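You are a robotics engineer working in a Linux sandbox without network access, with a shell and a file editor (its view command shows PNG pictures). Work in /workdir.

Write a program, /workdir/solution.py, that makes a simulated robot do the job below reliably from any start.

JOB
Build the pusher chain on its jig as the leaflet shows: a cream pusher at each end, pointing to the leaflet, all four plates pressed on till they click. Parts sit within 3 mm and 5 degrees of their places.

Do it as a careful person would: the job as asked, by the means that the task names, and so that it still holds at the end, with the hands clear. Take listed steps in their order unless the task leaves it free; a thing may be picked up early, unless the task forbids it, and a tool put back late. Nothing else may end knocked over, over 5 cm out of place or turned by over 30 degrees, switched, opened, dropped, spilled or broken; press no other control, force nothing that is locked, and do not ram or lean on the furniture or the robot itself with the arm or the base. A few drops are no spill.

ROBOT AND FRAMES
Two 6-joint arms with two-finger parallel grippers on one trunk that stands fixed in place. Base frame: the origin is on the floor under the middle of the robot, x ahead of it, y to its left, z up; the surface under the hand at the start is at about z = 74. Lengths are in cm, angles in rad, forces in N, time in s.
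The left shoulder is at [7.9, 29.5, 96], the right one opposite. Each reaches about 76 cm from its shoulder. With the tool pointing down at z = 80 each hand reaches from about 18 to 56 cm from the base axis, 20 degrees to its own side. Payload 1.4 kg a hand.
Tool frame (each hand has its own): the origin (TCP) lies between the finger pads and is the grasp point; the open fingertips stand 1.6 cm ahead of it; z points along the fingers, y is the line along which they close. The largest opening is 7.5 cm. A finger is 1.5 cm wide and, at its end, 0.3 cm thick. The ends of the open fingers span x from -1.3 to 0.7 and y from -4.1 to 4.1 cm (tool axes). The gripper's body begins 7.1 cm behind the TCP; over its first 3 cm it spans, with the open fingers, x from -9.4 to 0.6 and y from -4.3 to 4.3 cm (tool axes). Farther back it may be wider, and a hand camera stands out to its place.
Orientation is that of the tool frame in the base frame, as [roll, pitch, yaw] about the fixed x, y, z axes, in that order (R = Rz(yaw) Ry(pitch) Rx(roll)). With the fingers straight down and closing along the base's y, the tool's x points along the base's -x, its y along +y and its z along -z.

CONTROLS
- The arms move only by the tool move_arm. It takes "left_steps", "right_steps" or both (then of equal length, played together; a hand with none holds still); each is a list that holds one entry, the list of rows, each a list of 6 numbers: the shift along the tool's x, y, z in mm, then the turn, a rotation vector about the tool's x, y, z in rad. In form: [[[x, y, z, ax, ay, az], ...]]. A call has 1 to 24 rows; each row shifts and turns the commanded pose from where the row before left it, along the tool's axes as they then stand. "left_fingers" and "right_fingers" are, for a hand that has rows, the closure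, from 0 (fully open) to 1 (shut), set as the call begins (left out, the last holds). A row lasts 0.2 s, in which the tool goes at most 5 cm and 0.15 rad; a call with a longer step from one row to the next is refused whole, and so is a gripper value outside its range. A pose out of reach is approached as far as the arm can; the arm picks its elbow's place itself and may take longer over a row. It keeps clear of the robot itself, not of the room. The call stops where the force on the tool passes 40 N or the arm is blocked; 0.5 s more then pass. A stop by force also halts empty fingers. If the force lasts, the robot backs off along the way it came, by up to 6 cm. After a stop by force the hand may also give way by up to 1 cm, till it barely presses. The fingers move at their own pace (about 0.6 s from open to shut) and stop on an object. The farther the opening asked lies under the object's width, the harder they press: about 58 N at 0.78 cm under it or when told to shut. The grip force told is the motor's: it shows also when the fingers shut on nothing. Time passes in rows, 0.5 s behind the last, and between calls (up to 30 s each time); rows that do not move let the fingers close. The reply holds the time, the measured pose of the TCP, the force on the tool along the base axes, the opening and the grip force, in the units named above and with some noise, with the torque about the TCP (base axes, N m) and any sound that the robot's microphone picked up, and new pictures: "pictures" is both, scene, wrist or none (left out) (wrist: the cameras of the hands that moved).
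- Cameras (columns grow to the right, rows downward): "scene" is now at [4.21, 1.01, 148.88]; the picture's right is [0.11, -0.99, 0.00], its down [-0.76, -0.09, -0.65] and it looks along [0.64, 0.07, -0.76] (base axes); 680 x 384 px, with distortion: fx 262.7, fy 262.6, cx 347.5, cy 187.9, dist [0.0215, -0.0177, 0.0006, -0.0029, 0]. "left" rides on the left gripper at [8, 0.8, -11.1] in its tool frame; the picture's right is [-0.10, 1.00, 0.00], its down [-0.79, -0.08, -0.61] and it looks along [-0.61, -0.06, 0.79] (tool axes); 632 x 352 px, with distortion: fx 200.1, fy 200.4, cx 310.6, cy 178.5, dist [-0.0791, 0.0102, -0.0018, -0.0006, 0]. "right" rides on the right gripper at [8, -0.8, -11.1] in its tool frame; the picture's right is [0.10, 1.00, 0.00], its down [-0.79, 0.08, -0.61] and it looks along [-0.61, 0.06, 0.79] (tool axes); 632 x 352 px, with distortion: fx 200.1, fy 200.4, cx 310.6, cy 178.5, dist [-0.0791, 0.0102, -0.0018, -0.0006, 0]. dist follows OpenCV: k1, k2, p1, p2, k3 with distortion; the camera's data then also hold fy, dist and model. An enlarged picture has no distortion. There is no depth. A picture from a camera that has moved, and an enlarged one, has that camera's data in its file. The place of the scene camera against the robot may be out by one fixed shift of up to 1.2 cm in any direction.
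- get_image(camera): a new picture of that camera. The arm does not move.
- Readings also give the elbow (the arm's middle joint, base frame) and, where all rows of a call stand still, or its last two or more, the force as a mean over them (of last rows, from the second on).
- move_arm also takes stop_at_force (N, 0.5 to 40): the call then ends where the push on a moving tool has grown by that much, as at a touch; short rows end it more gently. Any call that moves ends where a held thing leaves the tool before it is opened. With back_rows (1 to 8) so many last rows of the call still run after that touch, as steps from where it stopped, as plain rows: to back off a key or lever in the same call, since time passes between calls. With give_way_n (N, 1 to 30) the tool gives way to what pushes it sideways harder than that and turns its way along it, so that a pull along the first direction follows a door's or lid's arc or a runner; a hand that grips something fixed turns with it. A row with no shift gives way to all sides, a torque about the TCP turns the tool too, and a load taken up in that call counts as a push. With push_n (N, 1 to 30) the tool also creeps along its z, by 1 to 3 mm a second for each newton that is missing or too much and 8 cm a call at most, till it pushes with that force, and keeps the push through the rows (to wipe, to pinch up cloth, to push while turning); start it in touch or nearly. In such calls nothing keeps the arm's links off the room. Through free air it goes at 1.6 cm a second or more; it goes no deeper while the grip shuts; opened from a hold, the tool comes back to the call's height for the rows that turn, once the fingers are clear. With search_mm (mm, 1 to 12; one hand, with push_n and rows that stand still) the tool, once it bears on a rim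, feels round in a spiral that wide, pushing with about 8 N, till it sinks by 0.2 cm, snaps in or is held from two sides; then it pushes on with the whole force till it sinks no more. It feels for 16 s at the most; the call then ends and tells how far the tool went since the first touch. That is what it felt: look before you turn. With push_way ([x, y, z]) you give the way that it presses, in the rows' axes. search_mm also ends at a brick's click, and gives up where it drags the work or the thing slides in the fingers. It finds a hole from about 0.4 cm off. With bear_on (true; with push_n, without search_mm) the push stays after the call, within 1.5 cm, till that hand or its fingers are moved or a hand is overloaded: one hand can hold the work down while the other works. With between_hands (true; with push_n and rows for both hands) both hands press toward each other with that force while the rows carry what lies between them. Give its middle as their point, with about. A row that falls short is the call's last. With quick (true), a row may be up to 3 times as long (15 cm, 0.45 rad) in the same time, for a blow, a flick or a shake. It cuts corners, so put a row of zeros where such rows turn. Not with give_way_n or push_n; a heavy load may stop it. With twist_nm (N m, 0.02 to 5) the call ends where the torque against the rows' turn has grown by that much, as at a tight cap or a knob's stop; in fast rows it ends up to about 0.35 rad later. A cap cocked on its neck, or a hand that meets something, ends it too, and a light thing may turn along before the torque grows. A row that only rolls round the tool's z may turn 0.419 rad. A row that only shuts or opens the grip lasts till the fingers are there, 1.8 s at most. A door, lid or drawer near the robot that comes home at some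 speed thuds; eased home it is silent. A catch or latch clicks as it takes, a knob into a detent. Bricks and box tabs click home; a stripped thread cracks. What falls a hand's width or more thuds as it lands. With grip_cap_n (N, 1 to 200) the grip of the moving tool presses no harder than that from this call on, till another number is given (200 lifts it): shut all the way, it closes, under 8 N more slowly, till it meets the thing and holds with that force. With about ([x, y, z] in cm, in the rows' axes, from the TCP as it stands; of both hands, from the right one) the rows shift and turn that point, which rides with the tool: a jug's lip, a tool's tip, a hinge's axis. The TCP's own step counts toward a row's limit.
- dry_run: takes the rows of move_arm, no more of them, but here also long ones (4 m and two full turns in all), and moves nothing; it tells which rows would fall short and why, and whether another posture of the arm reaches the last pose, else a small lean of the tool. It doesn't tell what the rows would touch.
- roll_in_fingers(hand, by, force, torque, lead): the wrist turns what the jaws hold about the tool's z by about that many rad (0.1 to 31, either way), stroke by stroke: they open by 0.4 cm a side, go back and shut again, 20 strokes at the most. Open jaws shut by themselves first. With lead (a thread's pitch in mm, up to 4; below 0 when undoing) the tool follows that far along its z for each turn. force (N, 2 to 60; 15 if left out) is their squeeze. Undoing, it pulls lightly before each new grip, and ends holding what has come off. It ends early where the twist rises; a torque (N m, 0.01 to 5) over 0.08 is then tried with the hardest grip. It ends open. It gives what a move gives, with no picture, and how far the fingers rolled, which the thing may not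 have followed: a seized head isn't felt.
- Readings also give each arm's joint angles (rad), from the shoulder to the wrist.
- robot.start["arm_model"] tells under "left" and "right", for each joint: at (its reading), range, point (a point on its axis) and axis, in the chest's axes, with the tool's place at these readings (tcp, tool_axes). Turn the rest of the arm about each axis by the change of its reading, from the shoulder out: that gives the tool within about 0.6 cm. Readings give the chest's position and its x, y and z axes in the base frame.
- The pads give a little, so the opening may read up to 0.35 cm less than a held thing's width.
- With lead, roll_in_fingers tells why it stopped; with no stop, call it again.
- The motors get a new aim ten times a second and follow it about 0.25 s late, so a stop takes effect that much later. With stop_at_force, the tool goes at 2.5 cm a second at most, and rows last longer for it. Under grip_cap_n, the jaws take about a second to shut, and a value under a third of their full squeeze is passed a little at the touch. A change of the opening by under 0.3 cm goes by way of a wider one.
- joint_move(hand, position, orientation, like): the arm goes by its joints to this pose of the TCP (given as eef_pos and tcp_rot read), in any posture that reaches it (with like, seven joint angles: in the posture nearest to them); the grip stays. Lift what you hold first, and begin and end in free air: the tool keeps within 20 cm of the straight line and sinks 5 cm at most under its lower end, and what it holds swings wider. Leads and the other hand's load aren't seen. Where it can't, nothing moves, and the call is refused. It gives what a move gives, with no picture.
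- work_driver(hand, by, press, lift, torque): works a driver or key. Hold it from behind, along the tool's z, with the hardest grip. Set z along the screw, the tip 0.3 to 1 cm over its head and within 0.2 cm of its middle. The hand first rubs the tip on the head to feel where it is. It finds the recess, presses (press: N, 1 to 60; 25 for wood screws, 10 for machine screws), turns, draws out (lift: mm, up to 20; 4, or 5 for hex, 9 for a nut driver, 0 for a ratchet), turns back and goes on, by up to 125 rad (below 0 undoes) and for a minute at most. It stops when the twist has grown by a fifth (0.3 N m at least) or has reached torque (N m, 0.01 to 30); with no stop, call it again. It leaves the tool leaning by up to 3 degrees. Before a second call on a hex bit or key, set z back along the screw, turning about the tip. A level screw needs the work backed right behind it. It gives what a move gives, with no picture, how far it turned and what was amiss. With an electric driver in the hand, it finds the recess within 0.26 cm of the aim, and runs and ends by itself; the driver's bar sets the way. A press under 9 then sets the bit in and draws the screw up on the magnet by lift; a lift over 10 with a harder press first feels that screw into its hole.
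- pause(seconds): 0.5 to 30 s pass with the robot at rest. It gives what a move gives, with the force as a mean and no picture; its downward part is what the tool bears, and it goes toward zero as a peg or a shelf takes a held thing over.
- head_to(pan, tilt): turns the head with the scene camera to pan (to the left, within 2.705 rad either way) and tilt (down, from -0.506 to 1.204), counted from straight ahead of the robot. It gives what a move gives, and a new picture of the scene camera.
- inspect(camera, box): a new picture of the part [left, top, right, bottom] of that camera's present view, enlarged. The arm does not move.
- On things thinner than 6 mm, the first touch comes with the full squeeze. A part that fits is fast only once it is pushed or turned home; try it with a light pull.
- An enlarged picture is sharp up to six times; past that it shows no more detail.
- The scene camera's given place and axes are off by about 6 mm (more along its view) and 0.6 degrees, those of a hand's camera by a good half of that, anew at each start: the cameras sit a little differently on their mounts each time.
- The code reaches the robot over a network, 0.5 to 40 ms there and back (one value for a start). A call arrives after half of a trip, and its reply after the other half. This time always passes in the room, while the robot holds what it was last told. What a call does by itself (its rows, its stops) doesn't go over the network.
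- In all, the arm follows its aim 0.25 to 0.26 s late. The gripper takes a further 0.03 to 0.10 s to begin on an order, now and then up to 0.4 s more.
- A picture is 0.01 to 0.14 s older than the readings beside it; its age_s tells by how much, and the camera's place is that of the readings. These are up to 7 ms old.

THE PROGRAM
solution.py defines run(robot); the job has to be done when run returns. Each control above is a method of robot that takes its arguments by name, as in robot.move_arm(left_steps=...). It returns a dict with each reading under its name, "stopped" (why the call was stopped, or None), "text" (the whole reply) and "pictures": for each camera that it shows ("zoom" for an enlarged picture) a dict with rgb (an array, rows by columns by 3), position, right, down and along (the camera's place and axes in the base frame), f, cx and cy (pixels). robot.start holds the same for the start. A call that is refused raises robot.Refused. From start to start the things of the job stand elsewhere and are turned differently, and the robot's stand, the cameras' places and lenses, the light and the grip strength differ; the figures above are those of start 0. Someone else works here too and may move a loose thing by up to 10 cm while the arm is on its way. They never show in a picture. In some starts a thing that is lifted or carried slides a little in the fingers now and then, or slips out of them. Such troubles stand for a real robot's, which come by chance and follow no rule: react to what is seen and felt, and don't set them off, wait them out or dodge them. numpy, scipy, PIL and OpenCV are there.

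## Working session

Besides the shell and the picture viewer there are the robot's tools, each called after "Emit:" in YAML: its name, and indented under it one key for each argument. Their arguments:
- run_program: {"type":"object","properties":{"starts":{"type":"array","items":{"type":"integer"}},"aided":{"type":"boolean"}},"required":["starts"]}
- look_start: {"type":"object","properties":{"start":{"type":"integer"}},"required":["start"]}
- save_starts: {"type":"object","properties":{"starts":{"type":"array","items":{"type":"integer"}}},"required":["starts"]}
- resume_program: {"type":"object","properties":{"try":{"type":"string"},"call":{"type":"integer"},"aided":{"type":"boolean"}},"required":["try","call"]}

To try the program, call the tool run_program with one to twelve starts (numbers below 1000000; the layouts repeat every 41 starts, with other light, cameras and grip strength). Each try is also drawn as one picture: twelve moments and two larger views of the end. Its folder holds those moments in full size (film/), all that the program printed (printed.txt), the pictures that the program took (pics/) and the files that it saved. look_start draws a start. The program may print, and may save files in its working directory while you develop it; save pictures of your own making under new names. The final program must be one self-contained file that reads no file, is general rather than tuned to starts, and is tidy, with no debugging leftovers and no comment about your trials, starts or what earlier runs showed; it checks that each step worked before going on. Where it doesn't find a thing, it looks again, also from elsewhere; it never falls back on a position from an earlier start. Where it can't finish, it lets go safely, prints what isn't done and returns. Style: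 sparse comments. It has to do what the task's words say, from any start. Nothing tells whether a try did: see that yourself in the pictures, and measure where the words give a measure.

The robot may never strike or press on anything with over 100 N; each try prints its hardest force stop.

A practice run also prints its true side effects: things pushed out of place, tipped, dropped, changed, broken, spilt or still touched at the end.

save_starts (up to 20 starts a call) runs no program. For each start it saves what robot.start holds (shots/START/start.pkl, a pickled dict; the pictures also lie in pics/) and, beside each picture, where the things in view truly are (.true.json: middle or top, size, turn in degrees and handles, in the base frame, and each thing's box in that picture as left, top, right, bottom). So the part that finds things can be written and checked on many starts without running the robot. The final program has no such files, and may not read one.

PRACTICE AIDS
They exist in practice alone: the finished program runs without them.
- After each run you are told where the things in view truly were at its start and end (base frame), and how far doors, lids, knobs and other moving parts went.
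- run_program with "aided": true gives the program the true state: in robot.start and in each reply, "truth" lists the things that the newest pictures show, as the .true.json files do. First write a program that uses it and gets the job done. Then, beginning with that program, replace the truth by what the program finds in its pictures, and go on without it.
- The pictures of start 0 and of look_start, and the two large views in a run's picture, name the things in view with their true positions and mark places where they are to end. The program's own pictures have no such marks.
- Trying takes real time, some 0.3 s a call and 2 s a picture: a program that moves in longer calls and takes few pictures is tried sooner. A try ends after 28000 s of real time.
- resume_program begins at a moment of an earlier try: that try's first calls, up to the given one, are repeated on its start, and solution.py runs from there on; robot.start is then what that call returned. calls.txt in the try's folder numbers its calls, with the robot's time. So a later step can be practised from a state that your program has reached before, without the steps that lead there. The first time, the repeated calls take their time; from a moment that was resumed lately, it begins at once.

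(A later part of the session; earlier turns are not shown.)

```bash
cd /workdir; cat src/d_fit.py src/e_detect.py src/f_model.py src/g_terrain.py
```

```text
# ---------------------------------------------------------------- fitting shapes to pictures

class View:
    """A picture with its camera's pose X; blockers are (shape, pose) pairs that ride with the camera."""

    def __init__(self, picture, X=None):
        self.rgb = picture["rgb"]
        self.image = cv2.GaussianBlur(self.rgb.astype(np.float32), (0, 0), 0.7)
        self.size = np.array(self.rgb.shape[1::-1])
        self.focal = np.array([picture["f"], picture.get("fy", picture["f"])])
        self.centre = np.array([picture["cx"], picture["cy"]]) - 0.5
        self.dist = np.array(picture.get("dist", np.zeros(5)), float)
        axes = Rotation.from_matrix(np.c_[picture["right"], picture["down"], picture["along"]]).as_matrix()
        self.told = pose(picture["position"], axes)
        self.X = self.told if X is None else X
        self.blockers = []

    def project(self, points):
        c = apply(inv(self.X), np.atleast_2d(points))
        x, y = (c[:, :2] / np.maximum(c[:, 2:], 1e-3)).T
        k1, k2, p1, p2, k3 = self.dist
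        r2 = np.minimum(x * x + y * y, 6.0)
        radial = 1 + r2 * (k1 + r2 * (k2 + r2 * k3))
        u = x * radial + 2 * p1 * x * y + p2 * (r2 + 2 * x * x)
        v = y * radial + 2 * p2 * x * y + p1 * (r2 + 2 * y * y)
        return np.c_[u, v] * self.focal + self.centre

    def on_plane(self, pixels, z):
        K = np.array([[self.focal[0], 0, self.centre[0]], [0, self.focal[1], self.centre[1]], [0, 0, 1]])
        flat = cv2.undistortPoints(np.array(pixels, float).reshape(-1, 1, 2), K, self.dist).reshape(-1, 2)
        rays = np.c_[flat, np.ones(len(flat))] @ self.X[:3, :3].T
        return self.X[:3, 3] + rays * (z - self.X[2, 3]) / np.minimum(rays[:, 2:], -0.05)

    def scale(self, point):
        return self.focal[0] / max(apply(inv(self.X), point)[2], 1.0)

    def shows(self, points, others=(), border=3):
        uv = self.project(points)
        seen = ((uv > border) & (uv < self.size - 1 - border)).all(1)
        for shape, X in [*others, *((s, self.X @ B) for s, B in self.blockers)]:
            back = inv(X)
            seen[seen] = ~shape.hides(apply(back, points[seen]), apply(back, self.X[:3, 3]), 0.05)
        return seen

    def sample(self, uv):
        uv = uv.astype(np.float32)
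        return cv2.remap(self.image, uv[..., 0], uv[..., 1], cv2.INTER_LINEAR, borderMode=cv2.BORDER_REPLICATE)


class Probe:
    """Edge strength across a shape's projected edges, and how each edge moves with the shape's pose."""

    def __init__(self, view, shape, X, pivot, reach, others):
        rows = shape.visible(apply(inv(X), view.X[:3, 3]))
        self.total = len(rows)
        self.rows = rows = rows[view.shows(apply(X, rows[:, :3]), others)]
        self.reach, self.count = reach, len(rows)
        self.points = points = apply(X, rows[:, :3])
        if not self.count:
            return
        self.uv = uv = view.project(points)
        slope = np.stack([view.project(points + d * 1e-3) - uv for d in np.eye(3)], 2) / 1e-3
        tangent = unit(np.einsum("nij,nj->ni", slope, rows[:, 3:6] @ X[:3, :3].T))
        inward = np.einsum("nij,nj->ni", slope, rows[:, 6:9] @ X[:3, :3].T)
        normal = tangent[:, ::-1] * (1, -1)
        self.normal = normal = normal * np.where((normal * inward).sum(1) > 0, -1, 1)[:, None]
        shift = np.einsum("ni,nij->nj", normal, slope)
        self.crosswise = np.abs((normal * unit(slope @ X[:3, 0])).sum(1)) > 0.66
        self.J = np.c_[shift, np.cross(points - pivot, shift)]
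        grid = uv[:, None] + np.arange(-reach - 1, reach + 2)[None, :, None] * normal[:, None]
        before, after = view.sample(grid - tangent[:, None]), view.sample(grid + tangent[:, None])
        colour = (before + after + view.sample(grid)) / 3
        fall = colour[:, :-2] - colour[:, 2:]
        mix = CONTRAST[rows[:, 9].astype(int)]
        free = (rows[:, 9] <= FAINT)[:, None]
        across = np.where(free, np.linalg.norm(fall, axis=2), np.einsum("nsc,nc->ns", fall, mix).clip(0))
        lengthwise = np.linalg.norm(after - before, axis=2)[:, 1:-1]
        self.rise = across / np.sqrt(colour[:, 1:-1].mean(2) / 100 + 0.15)
        self.strength = self.rise ** 2 / (self.rise ** 2 + 10.0 ** 2)
        self.strength *= across ** 2 / (across ** 2 + 2 * lengthwise ** 2 + 1e-3)

    def peaks(self, most=4):
        """Offsets in pixels and strengths of the best edges across each point."""
        left, mid, right = self.rise[:, :-2], self.rise[:, 1:-1], self.rise[:, 2:]
        worth = np.where((mid >= left) & (mid > right), self.strength[:, 1:-1] * (1 + mid / 300), 0)
        offset = np.arange(1 - self.reach, self.reach) + 0.5 * (left - right) / np.minimum(left - 2 * mid + right, -1e-6)
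        best = np.argsort(-worth, axis=1)[:, :most]
        return np.take_along_axis(offset, best, 1), np.take_along_axis(worth, best, 1).clip(max=1)


class Fit:
    """A pose, with the share of its edges that is in view; score tells how well those match, ends how well the crosswise ones do."""

    def __init__(self, X, score=0.0, ends=0.0, count=0, info=np.zeros((6, 6)), share=0.0):
        self.X, self.score, self.ends, self.count, self.info, self.share = X, score, ends, count, info, share


def search(probes, mean, cov):
    """The twist that lays most edge points on edges, by ever narrower random sampling."""
    prior, centre, width = np.linalg.inv(cov), mean, cov
    for blur in (3.0, 2.0, 1.5, 1.0, 0.7):
        tries = np.r_[[centre], RNG.multivariate_normal(centre, width, 500, method="eigh")]
        worth = -0.01 * np.einsum("ki,ij,kj->k", tries - mean, prior, tries - mean) / 6
        for p in probes:
            keep = slice(None, None, 1 + p.count // 200)
            sigma = blur * max(1, p.reach / 16)
            table = cv2.GaussianBlur(p.strength[keep].astype(np.float32), (0, 1), sigma, sigmaY=0.01) * np.sqrt(sigma)
            at = np.rint(tries @ p.J[keep].T).astype(int) + p.reach
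            inside = (at >= 0) & (at <= 2 * p.reach)
            worth += (table[np.arange(len(table)), at.clip(0, 2 * p.reach)] * inside).mean(1) / len(probes)
        elite = tries[np.argsort(-worth)[:25]]
        centre, width = elite[0], np.cov(elite.T) + cov * 2e-3
    return centre


def settle(probes, mean, cov, start, widths):
    """Robust least squares on the nearest edges; the last unknowns are each picture's edge bloom."""
    n = len(probes)
    J = np.concatenate([np.c_[p.J, np.tile(np.eye(n)[i], (p.count, 1))] for i, p in enumerate(probes)])
    offset, worth = (np.concatenate(a) for a in zip(*(p.peaks() for p in probes)))
    prior = np.eye(6 + n) / 0.3 ** 2
    prior[:6, :6] = np.linalg.inv(cov)
    mean, x = np.r_[mean, np.zeros(n)], np.r_[start, np.zeros(n)]
    for width in widths:
        miss = offset - (J @ x)[:, None]
        pull = worth ** 2 * np.exp(-0.5 * (miss / width) ** 2)
        total = pull.sum(1) + 1e-9
        weight = total / (total + 0.15) / max(1.2, width) ** 2
        data = J.T @ (J * weight[:, None])
        x = x + np.linalg.solve(data + prior, J.T @ (weight * (pull * miss).sum(1) / total) + prior @ (mean - x))
    support = (worth * np.exp(-0.5 * ((offset - (J @ x)[:, None]) / 0.9) ** 2)).max(1)
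    bloom = data[6:, 6:] + prior[6:, 6:]
    return x[:6], data[:6, :6] - data[:6, 6:] @ np.linalg.solve(bloom, data[6:, :6]), support


def fit(shape, X, views, cov, others=(), pivot=None, rounds=2, reach=1.0):
    """The pose near X (within cov, about the pivot) at which the shape matches the views."""
    pivot = X[:3, 3] if pivot is None else pivot
    now, width = X, cov * reach ** 2
    for turn in range(rounds + 2):
        wide = turn < rounds
        here = apply(now @ inv(X), pivot)
        extent = np.linalg.norm(apply(now, shape.edges[:, :3]) - here, axis=1).mean()
        slack = np.sqrt(np.diag(width)[:3].max() + np.diag(width)[3:].max() * extent ** 2)
        probes = [Probe(v, shape, now, here, int(np.clip(2.2 * slack * v.scale(here), 5, 48)) if wide else 5, others)
                  for v in views]
        total = sum(p.total for p in probes)
        probes = [p for p in probes if p.count >= 8]
        if not probes:
            return Fit(X)
        mean = twist_between(now, X, here)
        if wide:
            guess = search(probes, np.zeros(6), width)
            step, info, support = settle(probes, mean, cov, guess, (2.5, 2, 1.5, 1.5))
            width = width * 0.15
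        else:
            step, info, support = settle(probes, mean, cov, np.zeros(6), (1.5, 1, 0.8, 0.6, 0.6, 0.6))
        now = moved(now, step, here)
    rows = np.concatenate([p.rows for p in probes])
    due, crosswise = np.where(rows[:, 9] == FAINT, support, 1), np.concatenate([p.crosswise for p in probes])
    ends = (support[crosswise].sum() + 1) / (due[crosswise].sum() + 1)
    return Fit(now, support.sum() / (due.sum() + 1e-9), ends, len(support), info, len(support) / total)


def best_fit(tries, good, *args, worth=lambda found: found.score, **options):
    """The best of several fits, which seek near and far by turns, or the first good one."""
    best = fit(*args, **options, reach=0.3)
    for reach in itertools.islice(itertools.cycle((1.0, 0.6, 1.3)), tries):
        if worth(best) < good:
            best = max(best, fit(*args, **options, reach=reach), key=worth)
    return best


# ---------------------------------------------------------------- finding things

BINS = 12
LEVEL = [(0, 0)]
LEANS = {PIN: LEVEL, INNER: LEVEL,
         PLAIN: LEVEL + [(r, 0) for r in (-50, -38, -22, 22, 38, 50)] + [(0, p) for p in (-35, -18, 18, 35)],
         PUSHER: LEVEL + [(-20, 0), (20, 0), (0, -20), (0, 20)]}
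COUNT = {PUSHER: 2, INNER: 4, PIN: 4, PLAIN: 2}


def direction_maps(view, box, z, cell):
    """For each direction, how clearly an edge crosses each cell of the box on the plane at z."""
    x, y = np.meshgrid(np.arange(box[0], box[1], cell / 2), np.arange(box[2], box[3], cell / 2), indexing="ij")
    uv = view.project(np.c_[x.ravel(), y.ravel(), np.full(x.size, z)]).reshape(*x.shape, 2)
    plan = view.sample(uv)
    dx, dy = cv2.Sobel(plan, -1, 0, 1) / 4, cv2.Sobel(plan, -1, 1, 0) / 4
    along, cross = (dx * dx - dy * dy).sum(2), 2 * (dx * dy).sum(2)
    power = np.hypot(along, cross) / (plan.mean(2) / 100 + 0.15)
    strength = power / (power + 16.0 ** 2) * ((uv > 2) & (uv < view.size - 3)).all(2)
    angle = np.arctan2(cross, along) / 2
    maps = []
    for k in range(BINS):
        layer = cv2.dilate((strength * np.cos(angle - k * np.pi / BINS) ** 8).astype(np.float32), np.ones((3, 3)))
        maps.append(cv2.GaussianBlur(layer, (0, 0), 1.0)[::2, ::2])
    return np.array(maps)


def sweep(view, maps, box, z, cell, shape, stances, most):
    """The best (score, pose) pairs of sliding the shape, in each stance, over the direction maps."""
    middle = np.array([box[0] + box[1], box[2] + box[3], 2 * z]) / 2
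    eye, pad = view.X[:3, 3] - middle, int(1.3 * np.abs(shape.edges[:, :3]).max() / cell) + 25
    rows, columns = maps.shape[1:]
    padded = np.pad(maps, ((0, 0), (pad, pad), (pad, pad)))
    best, which = np.zeros((rows, columns), np.float32), np.zeros((rows, columns), int)
    for i, X in enumerate(stances):
        if unit(eye) @ X[:3, 2] < 0.22 and not tipped(X):
            continue
        edges = shape.visible(apply(inv(X), eye))
        edges = edges[edges[:, 9] != FAINT][::1 + len(edges) // 80]
        ends = [apply(X, edges[:, :3] + edges[:, 3:6] * d) for d in (0, 0.01)]
        a, b = (p[:, :2] + (p[:, :2] - eye[:2]) * p[:, 2:] / (eye[2] - p[:, 2:]) for p in ends)
        bins = np.rint((np.arctan2(*(b - a).T[::-1]) / np.pi + 0.5) * BINS).astype(int) % BINS
        total = np.zeros_like(best)
        for k, (r, c) in zip(bins, (np.rint(a / cell).astype(int) + pad).clip(0, 2 * pad)):
            total += padded[k, r:r + rows, c:c + columns]
        total /= len(bins)
        which[total > best] = i
        best = np.maximum(best, total)
    peaks = np.argwhere(best == cv2.dilate(best, np.ones((7, 7))))
    peaks = peaks[np.argsort(-best[tuple(peaks.T)])[:most]]
    return [(best[r, c], shifted(stances[which[r, c]], (box[0] + r * cell, box[2] + c * cell, z))) for r, c in peaks]


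def stances_of(kind, lying):
    """Groups of poses at the origin; the two ways that a pin link can lie look too alike to be sought together."""
    turns = [pose(R=rz(yaw * DEG)) for yaw in range(0, 360, 9)]
    if lying:
        return np.split(turns @ ON_ITS_SIDE[kind], 2)[:2 if kind == PIN else 1]
    leans = [pose(R=ry(pitch * DEG) @ rx(roll * DEG)) for roll, pitch in LEANS[kind]]
    return [[turn @ lean for turn in turns[:40 if kind == PUSHER else 20] for lean in leans]]


# ---------------------------------------------------------------- where a hand truly is

BACKLASH = np.array([0.14, 0.026, 0, 0, 0.058, 0.043]) * DEG
VIEW_NOISE = spread(0.09, 0.1, 0.17, 0.08)


class Calibration:
    """Joint offsets, sag, base shift and camera mount of one arm, learnt from pictures of known things."""

    def __init__(self, side):
        self.side, self.mount = side, mount(side)
        offsets = [(0, 0.2), (-0.12, 0.15), (1.0, 0.65), (0.33, 2.3), (0, 1.15), (0, 2.3)]
        sags = [(0.24, 0.09), (-0.58, 0.06), (1.26, 0.45), (1.0, 0.25)]
        angles = offsets + sags + [(0, 0.15), (-0.9, 0.3), (0, 0.45), (0, 0.21), (0, 0.18), (0, 0.2)]
        lengths = [(0, 1.25), (0, 0.55), (-0.08, 0.12), (0, 0.14), (0, 0.25), (0, 0.5)]
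        self.values, sigma = np.r_[np.array(angles) * DEG, lengths].T
        self.cov = np.diag(sigma ** 2)

    def base(self, values):
        return moved(np.eye(4), np.r_[values[16:19], values[10:13]], shoulder(self.side))

    def hand(self, q, play=0.0, values=None):
        values = self.values if values is None else values
        X, points, axes = chain(self.side, q)
        weight = points[[4, 4, 4, 4]] + np.outer([0, 0, 1, 1], X[:3, 3] - points[4]) * 0.4
        lever = (np.cross(UP, weight - points[1:5]) * axes[1:5]).sum(1) / 10
        return self.base(values) @ forward(self.side, q + values[:6] + np.r_[0, values[6:10] * lever, 0] - BACKLASH * play)

    def lens(self, values=None):
        values = self.values if values is None else values
        return self.mount @ pose(values[19:22], rot(values[13:16]))

    def joints(self, X):
        wanted = joints_for(self.side, inv(self.base(self.values)) @ X)
        q = wanted - self.values[:6]
        for _ in range(2):
            q = q + wanted - joints_for(self.side, inv(self.base(self.values)) @ self.hand(q))
        return q

    def rough_joints(self, poses):
        return joints_for(self.side, inv(self.base(self.values)) @ poses) - self.values[:6]

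    def slopes(self, camera, pivot):
        """How the camera's pose, a function of the values, moves about the pivot with each of them."""
        now = camera(self.values)
        return np.array([twist_between(now, camera(self.values + d), pivot) for d in np.eye(22) * 1e-4]).T / 1e-4

    def learn(self, shape, X, view, camera, pivot, noise, least, others=()):
        A = self.slopes(camera, pivot)
        cov = A @ self.cov @ A.T * 2 + noise
        found = best_fit(4, least + 0.2, shape, X, [view], cov, others, pivot, rounds=3)
        miss = twist_between(X, found.X, pivot)
        print("learn", self.side, round(found.score, 2), found.count, miss, miss @ np.linalg.solve(cov, miss))  #DBG
        if found.score < least or found.count < 40 or miss @ np.linalg.solve(cov, miss) > 40:
            return False
        soften = np.linalg.inv(np.eye(6) + found.info @ noise)
        self.cov = np.linalg.inv(np.linalg.inv(self.cov) + A.T @ soften @ found.info @ A)
        self.values = self.values - self.cov @ A.T @ soften @ (found.info + np.linalg.inv(cov)) @ miss
        return True


# ---------------------------------------------------------------- heights over the table

CELL, CORNER, CELLS = 0.1, np.array([5.0, -70.0]), np.array([850, 1400])
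TRUNK = prism(rect(0, 16.3, -43.5, 43.5), 0, 86.5)


class Terrain:
    """The height of the highest thing over each cell of the table."""

    def __init__(self, heights, things=()):
        self.heights, self.grown = heights.copy(), {}
        for shape, X in things:
            for solid in shape.solids:
                self.stamp(solid, X)

    def stamp(self, solid, X):
        corners = apply(X, solid.points)[:, :2]
        low, high = self.cells(corners.min(0)), self.cells(corners.max(0)) + 1
        x, y = np.meshgrid(*(CORNER[i] + np.arange(low[i], high[i]) * CELL for i in (0, 1)), indexing="ij")
        planes = solid.planes @ inv(X)
        lean = np.where(np.abs(planes[:, 2]) < 1e-6, 1e-6, planes[:, 2])
        z = -(x[..., None] * planes[:, 0] + y[..., None] * planes[:, 1] + planes[:, 3]) / lean
        top, bottom = z[..., lean > 0].min(2), z[..., lean < 0].max(2)
        patch = self.heights[low[0]:high[0], low[1]:high[1]]
        patch[top >= bottom] = np.maximum(patch, top)[top >= bottom]

    @staticmethod
    def cells(points):
        return np.rint((points[..., :2] - CORNER) / CELL).astype(int).clip(0, CELLS - 1)

    def under(self, points, grow=0.0):
        """The highest height within grow of each point; the lowest for a negative grow."""
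        if grow not in self.grown:
            size = 2 * round(abs(grow) / CELL) + 1
            kernel = cv2.getStructuringElement(cv2.MORPH_ELLIPSE if size < 22 else cv2.MORPH_RECT, (size, size))
            self.grown[grow] = (cv2.dilate if grow > 0 else cv2.erode)(self.heights, kernel)
        at = self.cells(points)
        return self.grown[grow][at[..., 0], at[..., 1]]

    def depth(self, poses, points, grow):
        """How far the points, riding on each of the poses, reach into the terrain."""
        world = points @ poses[..., :3, :3].swapaxes(-1, -2) + poses[..., None, :3, 3]
        return (self.under(world, grow) - world[..., 2]).max(-1)


@functools.cache
def finger_points(gap):
    points = []
    for z in np.r_[np.arange(TIP, -3.9, -0.3), np.arange(-4.05, -5.3, -0.19), -6.2]:
        inner, outer, back = finger_section(z, gap)
        across = np.linspace(back, TIP_FRONT, int((TIP_FRONT - back) / 0.5) + 2 if z > -3 else 2)
        points += [(x, outer, z) for x in across] + [(x, inner, z) for x in (across if z == TIP else across[[0, -1]])]
        points += [(back, y, z) for y in np.linspace(inner, outer, int((outer - inner) / 0.55) + 2)[1:-1]]
    return np.r_[points, np.multiply(points, (1, -1, 1))]


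BULK = np.array([*itertools.product(np.linspace(-9.4, 0.8, 7), np.linspace(-4.4, 4.4, 7), [-7.1]),
                 *((x, y, z) for x, z in ((9, -10.4), (7.1, -11.8), (10.45, -12.3), (8.55, -13.7)) for y in (-2.3, 0, 2.3)),
                 *itertools.product((-9.4, -4.4, 1.0, 4.0), (-5.0, 0, 5.0), (-11.0, -16.0, -22.0))])


@functools.cache
def surface_points(kind):
    """Points along the edges of a part's bodies."""
    points = []
    for solid in SHAPES[kind].solids:
        for ring in np.split(solid.points, 2):
            closed = np.r_[ring, ring[:1]]
            run = np.r_[0, np.linalg.norm(np.diff(closed, axis=0), axis=1).cumsum()]
            points.append(np.stack([np.interp(np.arange(0, run[-1], 0.45), run, c) for c in closed.T], 1))
    return np.concatenate(points)
```

```bash
cd /workdir; cat src/h_arm.py src/i_grasp.py
```

```text
# ---------------------------------------------------------------- driving an arm

OPEN = 7.5
DEAD_BAND = np.array([0.0052, 0.011, 0.003, 0.002, 0.003, 0.003])
STIFFNESS = np.array([80, 80, 80, 10, 10, 10]) * 100  # N cm per rad


class Setback(Exception):
    """A step did not work out."""


def twice(look):
    """Gives a look that ends in a setback a second chance."""
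    @functools.wraps(look)
    def again(*args):
        with contextlib.suppress(Setback):
            return look(*args)
        print("   AGAIN", look.__name__)  #DBG
        return look(*args)
    return again


class Arm:
    """One arm. T is where its tool truly is, goal where it should be; the command leads the goal by lead."""

    def __init__(self, robot, side):
        self.robot, self.side, self.cal = robot, side, Calibration(side)
        self.frame = View(robot.start["pictures"][side])
        self.q, self.play, self.drag, self.lead = np.zeros((4, 6))
        self.clicks, self.grip = 0, None
        self.note(robot.start)
        self.play, self.aim = np.zeros(6), self.q
        self.goal, self.parked = self.T, False

    @property
    def T(self):
        return self.cal.hand(self.q, self.play)

    @property
    def caught(self):
        """Whether the held part has clicked home."""
        return self.grip is not None and self.clicks > self.grip.clicks

    def note(self, reply):
        angles = Rotation.from_euler("xyz", reply[self.side + "_tcp_rot"]).as_matrix()
        q = joints_for(self.side, pose(reply[self.side + "_eef_pos"], angles))
        self.play = np.clip(self.play + (q - self.q) / np.maximum(BACKLASH, 1e-3), -1, 1)
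        self.q, self.gap = q, reply[self.side + "_finger_gap"]
        self.clicks += any(word in str(reply.get("heard")) for word in ("snap", "click"))
        self.force = np.array(reply.get(self.side + "_mean force", reply[self.side + "_wrist_force"]))  #DBG
        if reply.get("heard"): print("   HEARD", reply["heard"])  #DBG

    def call(self, control, **arguments):
        try:
            reply = control(**arguments)
        except self.robot.Refused as refusal:
            raise Setback(f"the robot refused a call: {refusal}")
        if self.side + "_eef_pos" in reply:
            self.note(reply)
        return reply

    def send(self, aims, still=0, opening=None):
        """Plays the commanded joint angles as rows; a stop raises Setback."""
        rows, before, last = [], self.q - BACKLASH * self.play, self.aim
        for aim in aims:
            step = inv(forward(self.side, last)) @ forward(self.side, aim)
            pieces = int(max(np.linalg.norm(step[:3, 3]) / 4.0, np.linalg.norm(rotvec(step[:3, :3])) / 0.12)) + 1
            poses = [forward(self.side, q) for q in np.linspace(last, aim, pieces + 1)]
            for A, B in zip(poses, poses[1:]):
                step = inv(A) @ B
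                rows.append([*map(float, step[:3, 3] * 10), *map(float, rotvec(step[:3, :3]))])
            last = aim
        rows += [[0.0] * 6] * still
        fingers = {} if opening is None else {self.side + "_fingers": float(np.clip(1 - opening / OPEN, 0, 1))}
        self.parked = False
        for i in range(0, len(rows), 24):
            reply = self.call(self.robot.move_arm, **{self.side + "_steps": [rows[i:i + 24]]}, **fingers)
            if reply["stopped"] or "out of reach" in reply["text"] or "would meet" in reply["text"]:
                self.aim, self.goal, self.lead, self.drag = self.q, self.T, np.zeros(6), np.zeros(6)
                print("STOP", reply["stopped"], self.q, [l[-110:] for l in reply["text"].splitlines() if "reach" in l])  #DBG
                raise Setback(f"the {self.side} arm fell short: {reply['stopped'] or 'out of reach'}")
        went = self.q - BACKLASH * self.play - before
        self.drag = np.where(np.abs(went) > 0.006, np.sign(went), self.drag + (last - self.aim - went) / DEAD_BAND).clip(-1, 1)
        self.aim = last

    def follow(self, path, still=0, opening=None):
        """Moves along joint angles, taking up the dead band of each joint that turns back."""
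        aims, last, drag = [], self.aim, self.drag
        for q in path:
            step = q + self.lead - last
            way = np.sign(step) * (np.abs(step) > 0.0012)
            self.lead = self.lead + way * np.maximum(0.7 - way * drag, 0) * DEAD_BAND
            drag = (drag + (q + self.lead - last) / DEAD_BAND).clip(-1, 1)
            last = q + self.lead
            aims.append(last)
        self.send(aims, still, opening)

    def glide(self, goal, pace=1.5, still=0, opening=None):
        """A straight line to the goal, at so many cm a row."""
        start, twist = self.goal, twist_between(self.goal, goal)
        n = int(max(np.linalg.norm(twist[:3]) / pace, np.linalg.norm(twist[3:]) / 0.08)) + 1
        path = [self.cal.joints(moved(start, twist * (k + 1) / n)) for k in range(n)]
        if leeway(np.array(path)).min() < -0.01:
            raise Setback(f"the {self.side} arm cannot reach that")
        self.goal = goal
        self.follow(path, still, opening)

    def servo(self, across=0.05, height=0.15, turn=0.6 * DEG, tries=8):
        """Works the tool toward its goal."""
        for _ in range(tries):
            miss = twist_between(self.T, self.goal)
            over = np.r_[[np.linalg.norm(miss[:2]) > across] * 2, abs(miss[2]) > height, np.abs(miss[3:]) > turn]
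            if self.caught or not over.any():
                break
            step = (miss * np.where(over, 0.75, 0.25)).clip(-1, 1)
            self.lead = self.lead + self.cal.joints(moved(self.goal, step)) - self.cal.joints(self.goal)
            self.follow([self.cal.joints(self.goal)])
        print("   servo", _, twist_between(self.T, self.goal) * [10, 10, 10, 57, 57, 57])  #DBG

    def trim(self, point, across, tries=36):
        """Brings a point that rides on the tool right over its goal, by the wrist's finer steps alone."""
        for k in range(tries):
            miss = twist_between(self.T, self.goal, apply(self.T, point))[[0, 1, 5]]
            if self.caught or np.abs(miss * (1, 1, 3)).max() < across + 0.001 * k:
                break
            X, points, axes = chain(self.side, self.q)
            slopes = np.c_[np.cross(axes, apply(X, point) - points)[:, :2], axes[:, 2]][3:].T
            step = np.linalg.solve(slopes, miss).clip(-0.012, 0.012)
            matters = np.abs(step) * np.linalg.norm(slopes * [[1], [1], [3]], axis=0) > 0.6 * across
            self.lead = self.lead + np.r_[0, 0, 0, 0.7 * step * matters]
            self.follow([self.cal.joints(self.goal)])
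        print("   trim", k, miss * [10, 10, 57])  #DBG

    def bear_down(self, force):
        """Adds so many newtons to the push of the fingertips, by the joints' spring, so that they do not slide."""
        X, points, axes = chain(self.side, self.q)
        self.lead = self.lead - force * np.cross(axes, apply(X, (0, 0, TIP)) - points)[:, 2] / STIFFNESS
        self.send(np.linspace(self.aim, self.cal.joints(self.goal) + self.lead, 4)[1:], 2)

    def fingers(self, opening):
        self.send([], 4, opening)

    def route(self, goal, terrain, load):
        """Joint angles from here to the goal, no higher over the terrain than is needed."""
        start = self.goal
        ends = self.cal.joints(start), self.cal.joints(goal)
        n = int(max(distance(start, goal) / 2.0, np.abs(ends[1] - ends[0]).max() / 0.06)) + 2
        poses = np.array([self.cal.hand(q) for q in np.linspace(*ends, n + 1)])
        poses[:, 2, 3] = np.linspace(start[2, 3], goal[2, 3], n + 1)
        lift = np.maximum(terrain.depth(poses, np.r_[finger_points(round(self.gap, 1)), load], 1.5) + 1.3,
                          terrain.depth(poses, BULK, 2.0) + 1.5).clip(0)
        apart = np.abs(np.arange(n + 1) - np.arange(n + 1)[:, None])
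        lift = (lift - np.maximum(apart - 1, 0) * 0.8).max(1)
        lifted = [raised(X, h) for X, h in zip(poses, lift)]
        rise = [raised(start, h) for h in np.arange(1.5, lift[0], 1.5)]
        fall = [raised(goal, h) for h in np.arange(0, lift[-1], 1.5)][::-1]
        return [self.within_reach(X) for X in rise + lifted + fall]

    def within_reach(self, X):
        """Joint angles for a pose, which is drawn in toward the shoulder if it is too far out."""
        inward = unit((shoulder(self.side) - X[:3, 3]) * (1, 1, 0))
        for way in np.arange(0, 15, 0.3):
            q = self.cal.joints(shifted(X, inward * way))
            if q[2] > LOWEST[2]:
                break
        return q.clip(LOWEST, HIGHEST)

    def travel(self, goal, terrain, load=np.zeros((0, 3)), opening=None):
        if leeway(self.cal.joints(goal)) < 0:
            raise Setback(f"the {self.side} arm cannot reach that")
        path = self.route(goal, terrain, load)
        self.goal, self.lead = goal, self.drag * DEAD_BAND
        self.follow(path, 1, opening)
        if np.abs(self.aim - self.q).max() > 0.045:
            self.aim = self.q + self.drag * DEAD_BAND
            self.lead = self.aim - self.cal.joints(goal)

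    def camera(self, values=None):
        return self.cal.hand(self.q, self.play, values) @ self.cal.lens(values)

    def look(self, point=None, half=None):
        """A picture: the whole view, or so many cm to either side of a point."""
        if point is None:
            picture = self.call(self.robot.get_image, camera=self.side)["pictures"][self.side]
        else:
            self.frame.X = self.camera()
            wide = min(half * self.frame.scale(point) / self.frame.size[0], 0.5) * self.frame.size
            middle = self.frame.project(point)[0].clip(wide, self.frame.size - wide)
            box = [int(v) for v in (*(middle - wide), *(middle + wide))]
            picture = self.call(self.robot.inspect, camera=self.side, box=box)["pictures"]["zoom"]
        view = View(picture, self.camera())
        view.blockers = [(gripper(round(self.gap, 1)), inv(self.cal.lens()))]
        return view


# ---------------------------------------------------------------- choosing grasps

PITCHES = np.arange(-45, 31, 7.5) * DEG
SLACK = 1.0
MIDDLE = {PIN: (0, 0, 0.8), INNER: (0, 0, 0.9), PLAIN: (0, 0, 0.15), PUSHER: (0, 1.1, 0.4)}


def hold(point, closing, pitch, depth):
    """The tool's pose whose pads are centred on the point, with the fingertips' lowest corner at the depth."""
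    R = tool(closing, pitch)
    levels = np.linspace(TIP, -2, 73)
    edges = [np.c_[x, 0 * levels, levels] @ R.T for x in (finger_section(levels, 0)[2], 0 * levels + TIP_FRONT)]
    lowest = min(e[0, 2] for e in edges)
    tip = np.linspace(edges[0][0], edges[1][0], 25)
    sides = [np.r_[tip[::way], e] if e[0, 2] > lowest + 1e-6 else e for e, way in zip(edges, (-1, 1))]
    middle = np.mean([[np.interp(lowest + point[2] - depth, s[:, 2], s[:, i]) for i in (0, 1)] for s in sides], 0)
    return pose([point[0] - middle[0], point[1] - middle[1], depth - lowest], R)


class Grasp:
    """The tool's pose G in a held part's frame, and the pose rest over a free spot in which the part is let go.

    A skewed grasp starts from another pose and swings the part round.
    """

    def __init__(self, G, width, risk, pivot=(0, 0, 0), skew=0.0, rest=np.eye(4)):
        self.G, self.width, self.risk, self.rest = G, width, risk, rest
        self.start = moved(G, np.r_[0, 0, 0, UP * skew], np.array(pivot))
        self.span = round(width / np.cos(skew) + 1.9 * abs(np.tan(skew)), 2)


@functools.cache
def grasps_of(kind):
    along, across = 90 * DEG, 0.0
    ways = {
        PIN: [((0, 0, 1.3), along, 0.65, 4.38, 0, 0)]
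        + [((x, 0, 1.3), a * DEG, 0.65, 0.78, 1.2, 0) for x in (-HALF, HALF) for a in range(0, 180, 20)],
        INNER: [((0, 0, 1.4), along, 0.55, 5.4, 0.4, 0)]
        + [((x, 0, 1.4), across, 0.45, 1.8, 0.5 * abs(x) + abs(skew) / 10, skew * DEG)
           for x in (0, -1.5, 1.5) for skew in (0, -20, 20, -40, 40)],
        PLAIN: [((x, 0, max(d, -0.05) + 0.17), closing, d, width, risk + 0.3 * abs(x) + extra, 0)
                for x, closing, width, risk in ((0, across, 1.8, 0), (-1, across, 1.8, 0), (1, across, 1.8, 0), (0, along, 5.4, 0.8))
                for d, extra in ((-0.15, 0), (0, 0.15), (0.1, 1.5))]
        + [((0, 0, 0.17), across, 0, 1.8, 4, skew * DEG) for skew in (-30, 30)],
        PUSHER: [((0, y, 0.9), along, 0.48, 1.2, 0.2 * abs(y - 1.9), 0) for y in (0.6, 1.9, 3.2, 4.5)]
        + [((0, 3.8, 0.9), along, 0.48, 1.2, 4, skew * DEG) for skew in (-30, 30)],
    }[kind]
    found = []
    for (point, closing, depth, width, risk, skew), pitch, turn in itertools.product(ways, PITCHES, (0, np.pi)):
        G = hold(point, closing + turn, pitch, depth)
        if SHAPES[kind].gap(apply(G, finger_points(width + SLACK))).min() > 0.12 and (not skew or pitch < -25 * DEG):
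            lean = (pitch / (30 * DEG)) ** 2 * (0.7 if pitch < 0 else 0.3) * (1.7 if kind in (PLAIN, INNER) else 1)
            found.append(Grasp(G, width, risk + lean, point, skew))
    return found


@functools.cache
def righting_grasps(kind):
    """Grasps by the ends of a link that lies on its side. Let go nearly upright, it falls onto its plate."""
    lying, width, found = ON_ITS_SIDE[kind], 2 * (HALF + RADIUS), []
    for closing, first, last in itertools.product((90 * DEG, -90 * DEG), PITCHES, PITCHES[[0, 1, 6, -2, -1]]):
        G = inv(lying) @ hold(apply(lying, (0, 0, SHAPES[kind].height / 2)), closing, first, 0.3)
        rest = pose(R=tool(closing, last) @ G[:3, :3].T)
        lowest = min(apply(rest, surface_points(kind))[:, 2].min(), apply(rest @ G, finger_points(width))[:, 2].min() - 0.2)
        lean = min(tilt_of(rest), np.pi - tilt_of(rest) if kind == INNER else np.pi) / DEG
        risk = np.clip((lean - (35 if kind == PIN else 25)) / 5, 0, 5) + 0.5 * (first ** 2 + last ** 2)
        found.append(Grasp(G, width, risk, rest=shifted(rest, -np.r_[apply(rest, MIDDLE[kind])[:2], lowest])))
    return found


def reach_cost(arm, poses):
    """Rises as the poses, or those 5 cm above them, come near the arm's limits or its own shoulder."""
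    above = poses.copy()
    above[..., 2, 3] += 5
    q = np.stack([arm.cal.rough_joints(poses), arm.cal.rough_joints(above)])
    room = np.minimum(leeway(q), (q[..., 2] - 0.58) * 0.6).min(0)
    lens = (poses @ (10.4, 0, -12.5, 1))[..., :2]
    column = np.linalg.norm(lens - shoulder(arm.side)[:2], axis=-1)
    cost = 0.8 * (1 - room / 0.25).clip(0) ** 2 + 30 * (0.05 - room).clip(0)
    cost += 0.25 * (15 - column).clip(0) + 2 * (q[0, ..., 2] - 2.45).clip(0)
    return np.where((leeway(q).min(0) > 0.05) & (column > 9.5), cost, np.inf)


def room_cost(terrain, poses, widths):
    """Rises as the open fingers come near anything; infinite where the hand does not fit."""
    cost = np.where(terrain.depth(poses, BULK, 1.0) > -0.7, np.inf, 0.0)
    for width in np.unique(widths):
        these = np.flatnonzero((widths == width) & np.isfinite(cost))
        shut = terrain.depth(poses[these], finger_points(width), 0.1)
        depths = [terrain.depth(poses[these], finger_points(width + SLACK), grow) for grow in (0.1, 0.3, 0.5)]
        cost[these] += np.where((shut > 0.09) | (depths[0] > 0.22), np.inf, 0)
        cost[these] += 6 * (depths[0] - 0.07).clip(0) + 1.2 * (depths[1] > 0.2) + 0.3 * (depths[2] > 0.2)
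    return cost


def trunk_cost(arm, X):
    """The robot keeps the hand, as if it were wide open, off its trunk and shoulder."""
    if X[0, 3] > 32:
        return 0.0
    hull = apply(forward(arm.side, arm.cal.rough_joints(X)), np.r_[BULK, finger_points(OPEN)[::3]])
    gap = min(TRUNK.gap(hull).min(), np.linalg.norm(hull[:, :2] - shoulder(arm.side)[:2], axis=1).min() - 6.5)
    return 1.5 * max(2.2 - gap, 0) if gap > 0.7 else np.inf


def grasp_costs(arm, poses, widths, terrain):
    cost = reach_cost(arm, poses)
    able = np.flatnonzero(np.isfinite(cost))
    cost[able] += room_cost(terrain, poses[able], widths[able]) + [trunk_cost(arm, X) for X in poses[able]]
    return cost


def backward(T):
    """The way out of a grasp: as near to straight up as the pads allow."""
    return unit(UP - T[:3, 1] * T[2, 1])
```

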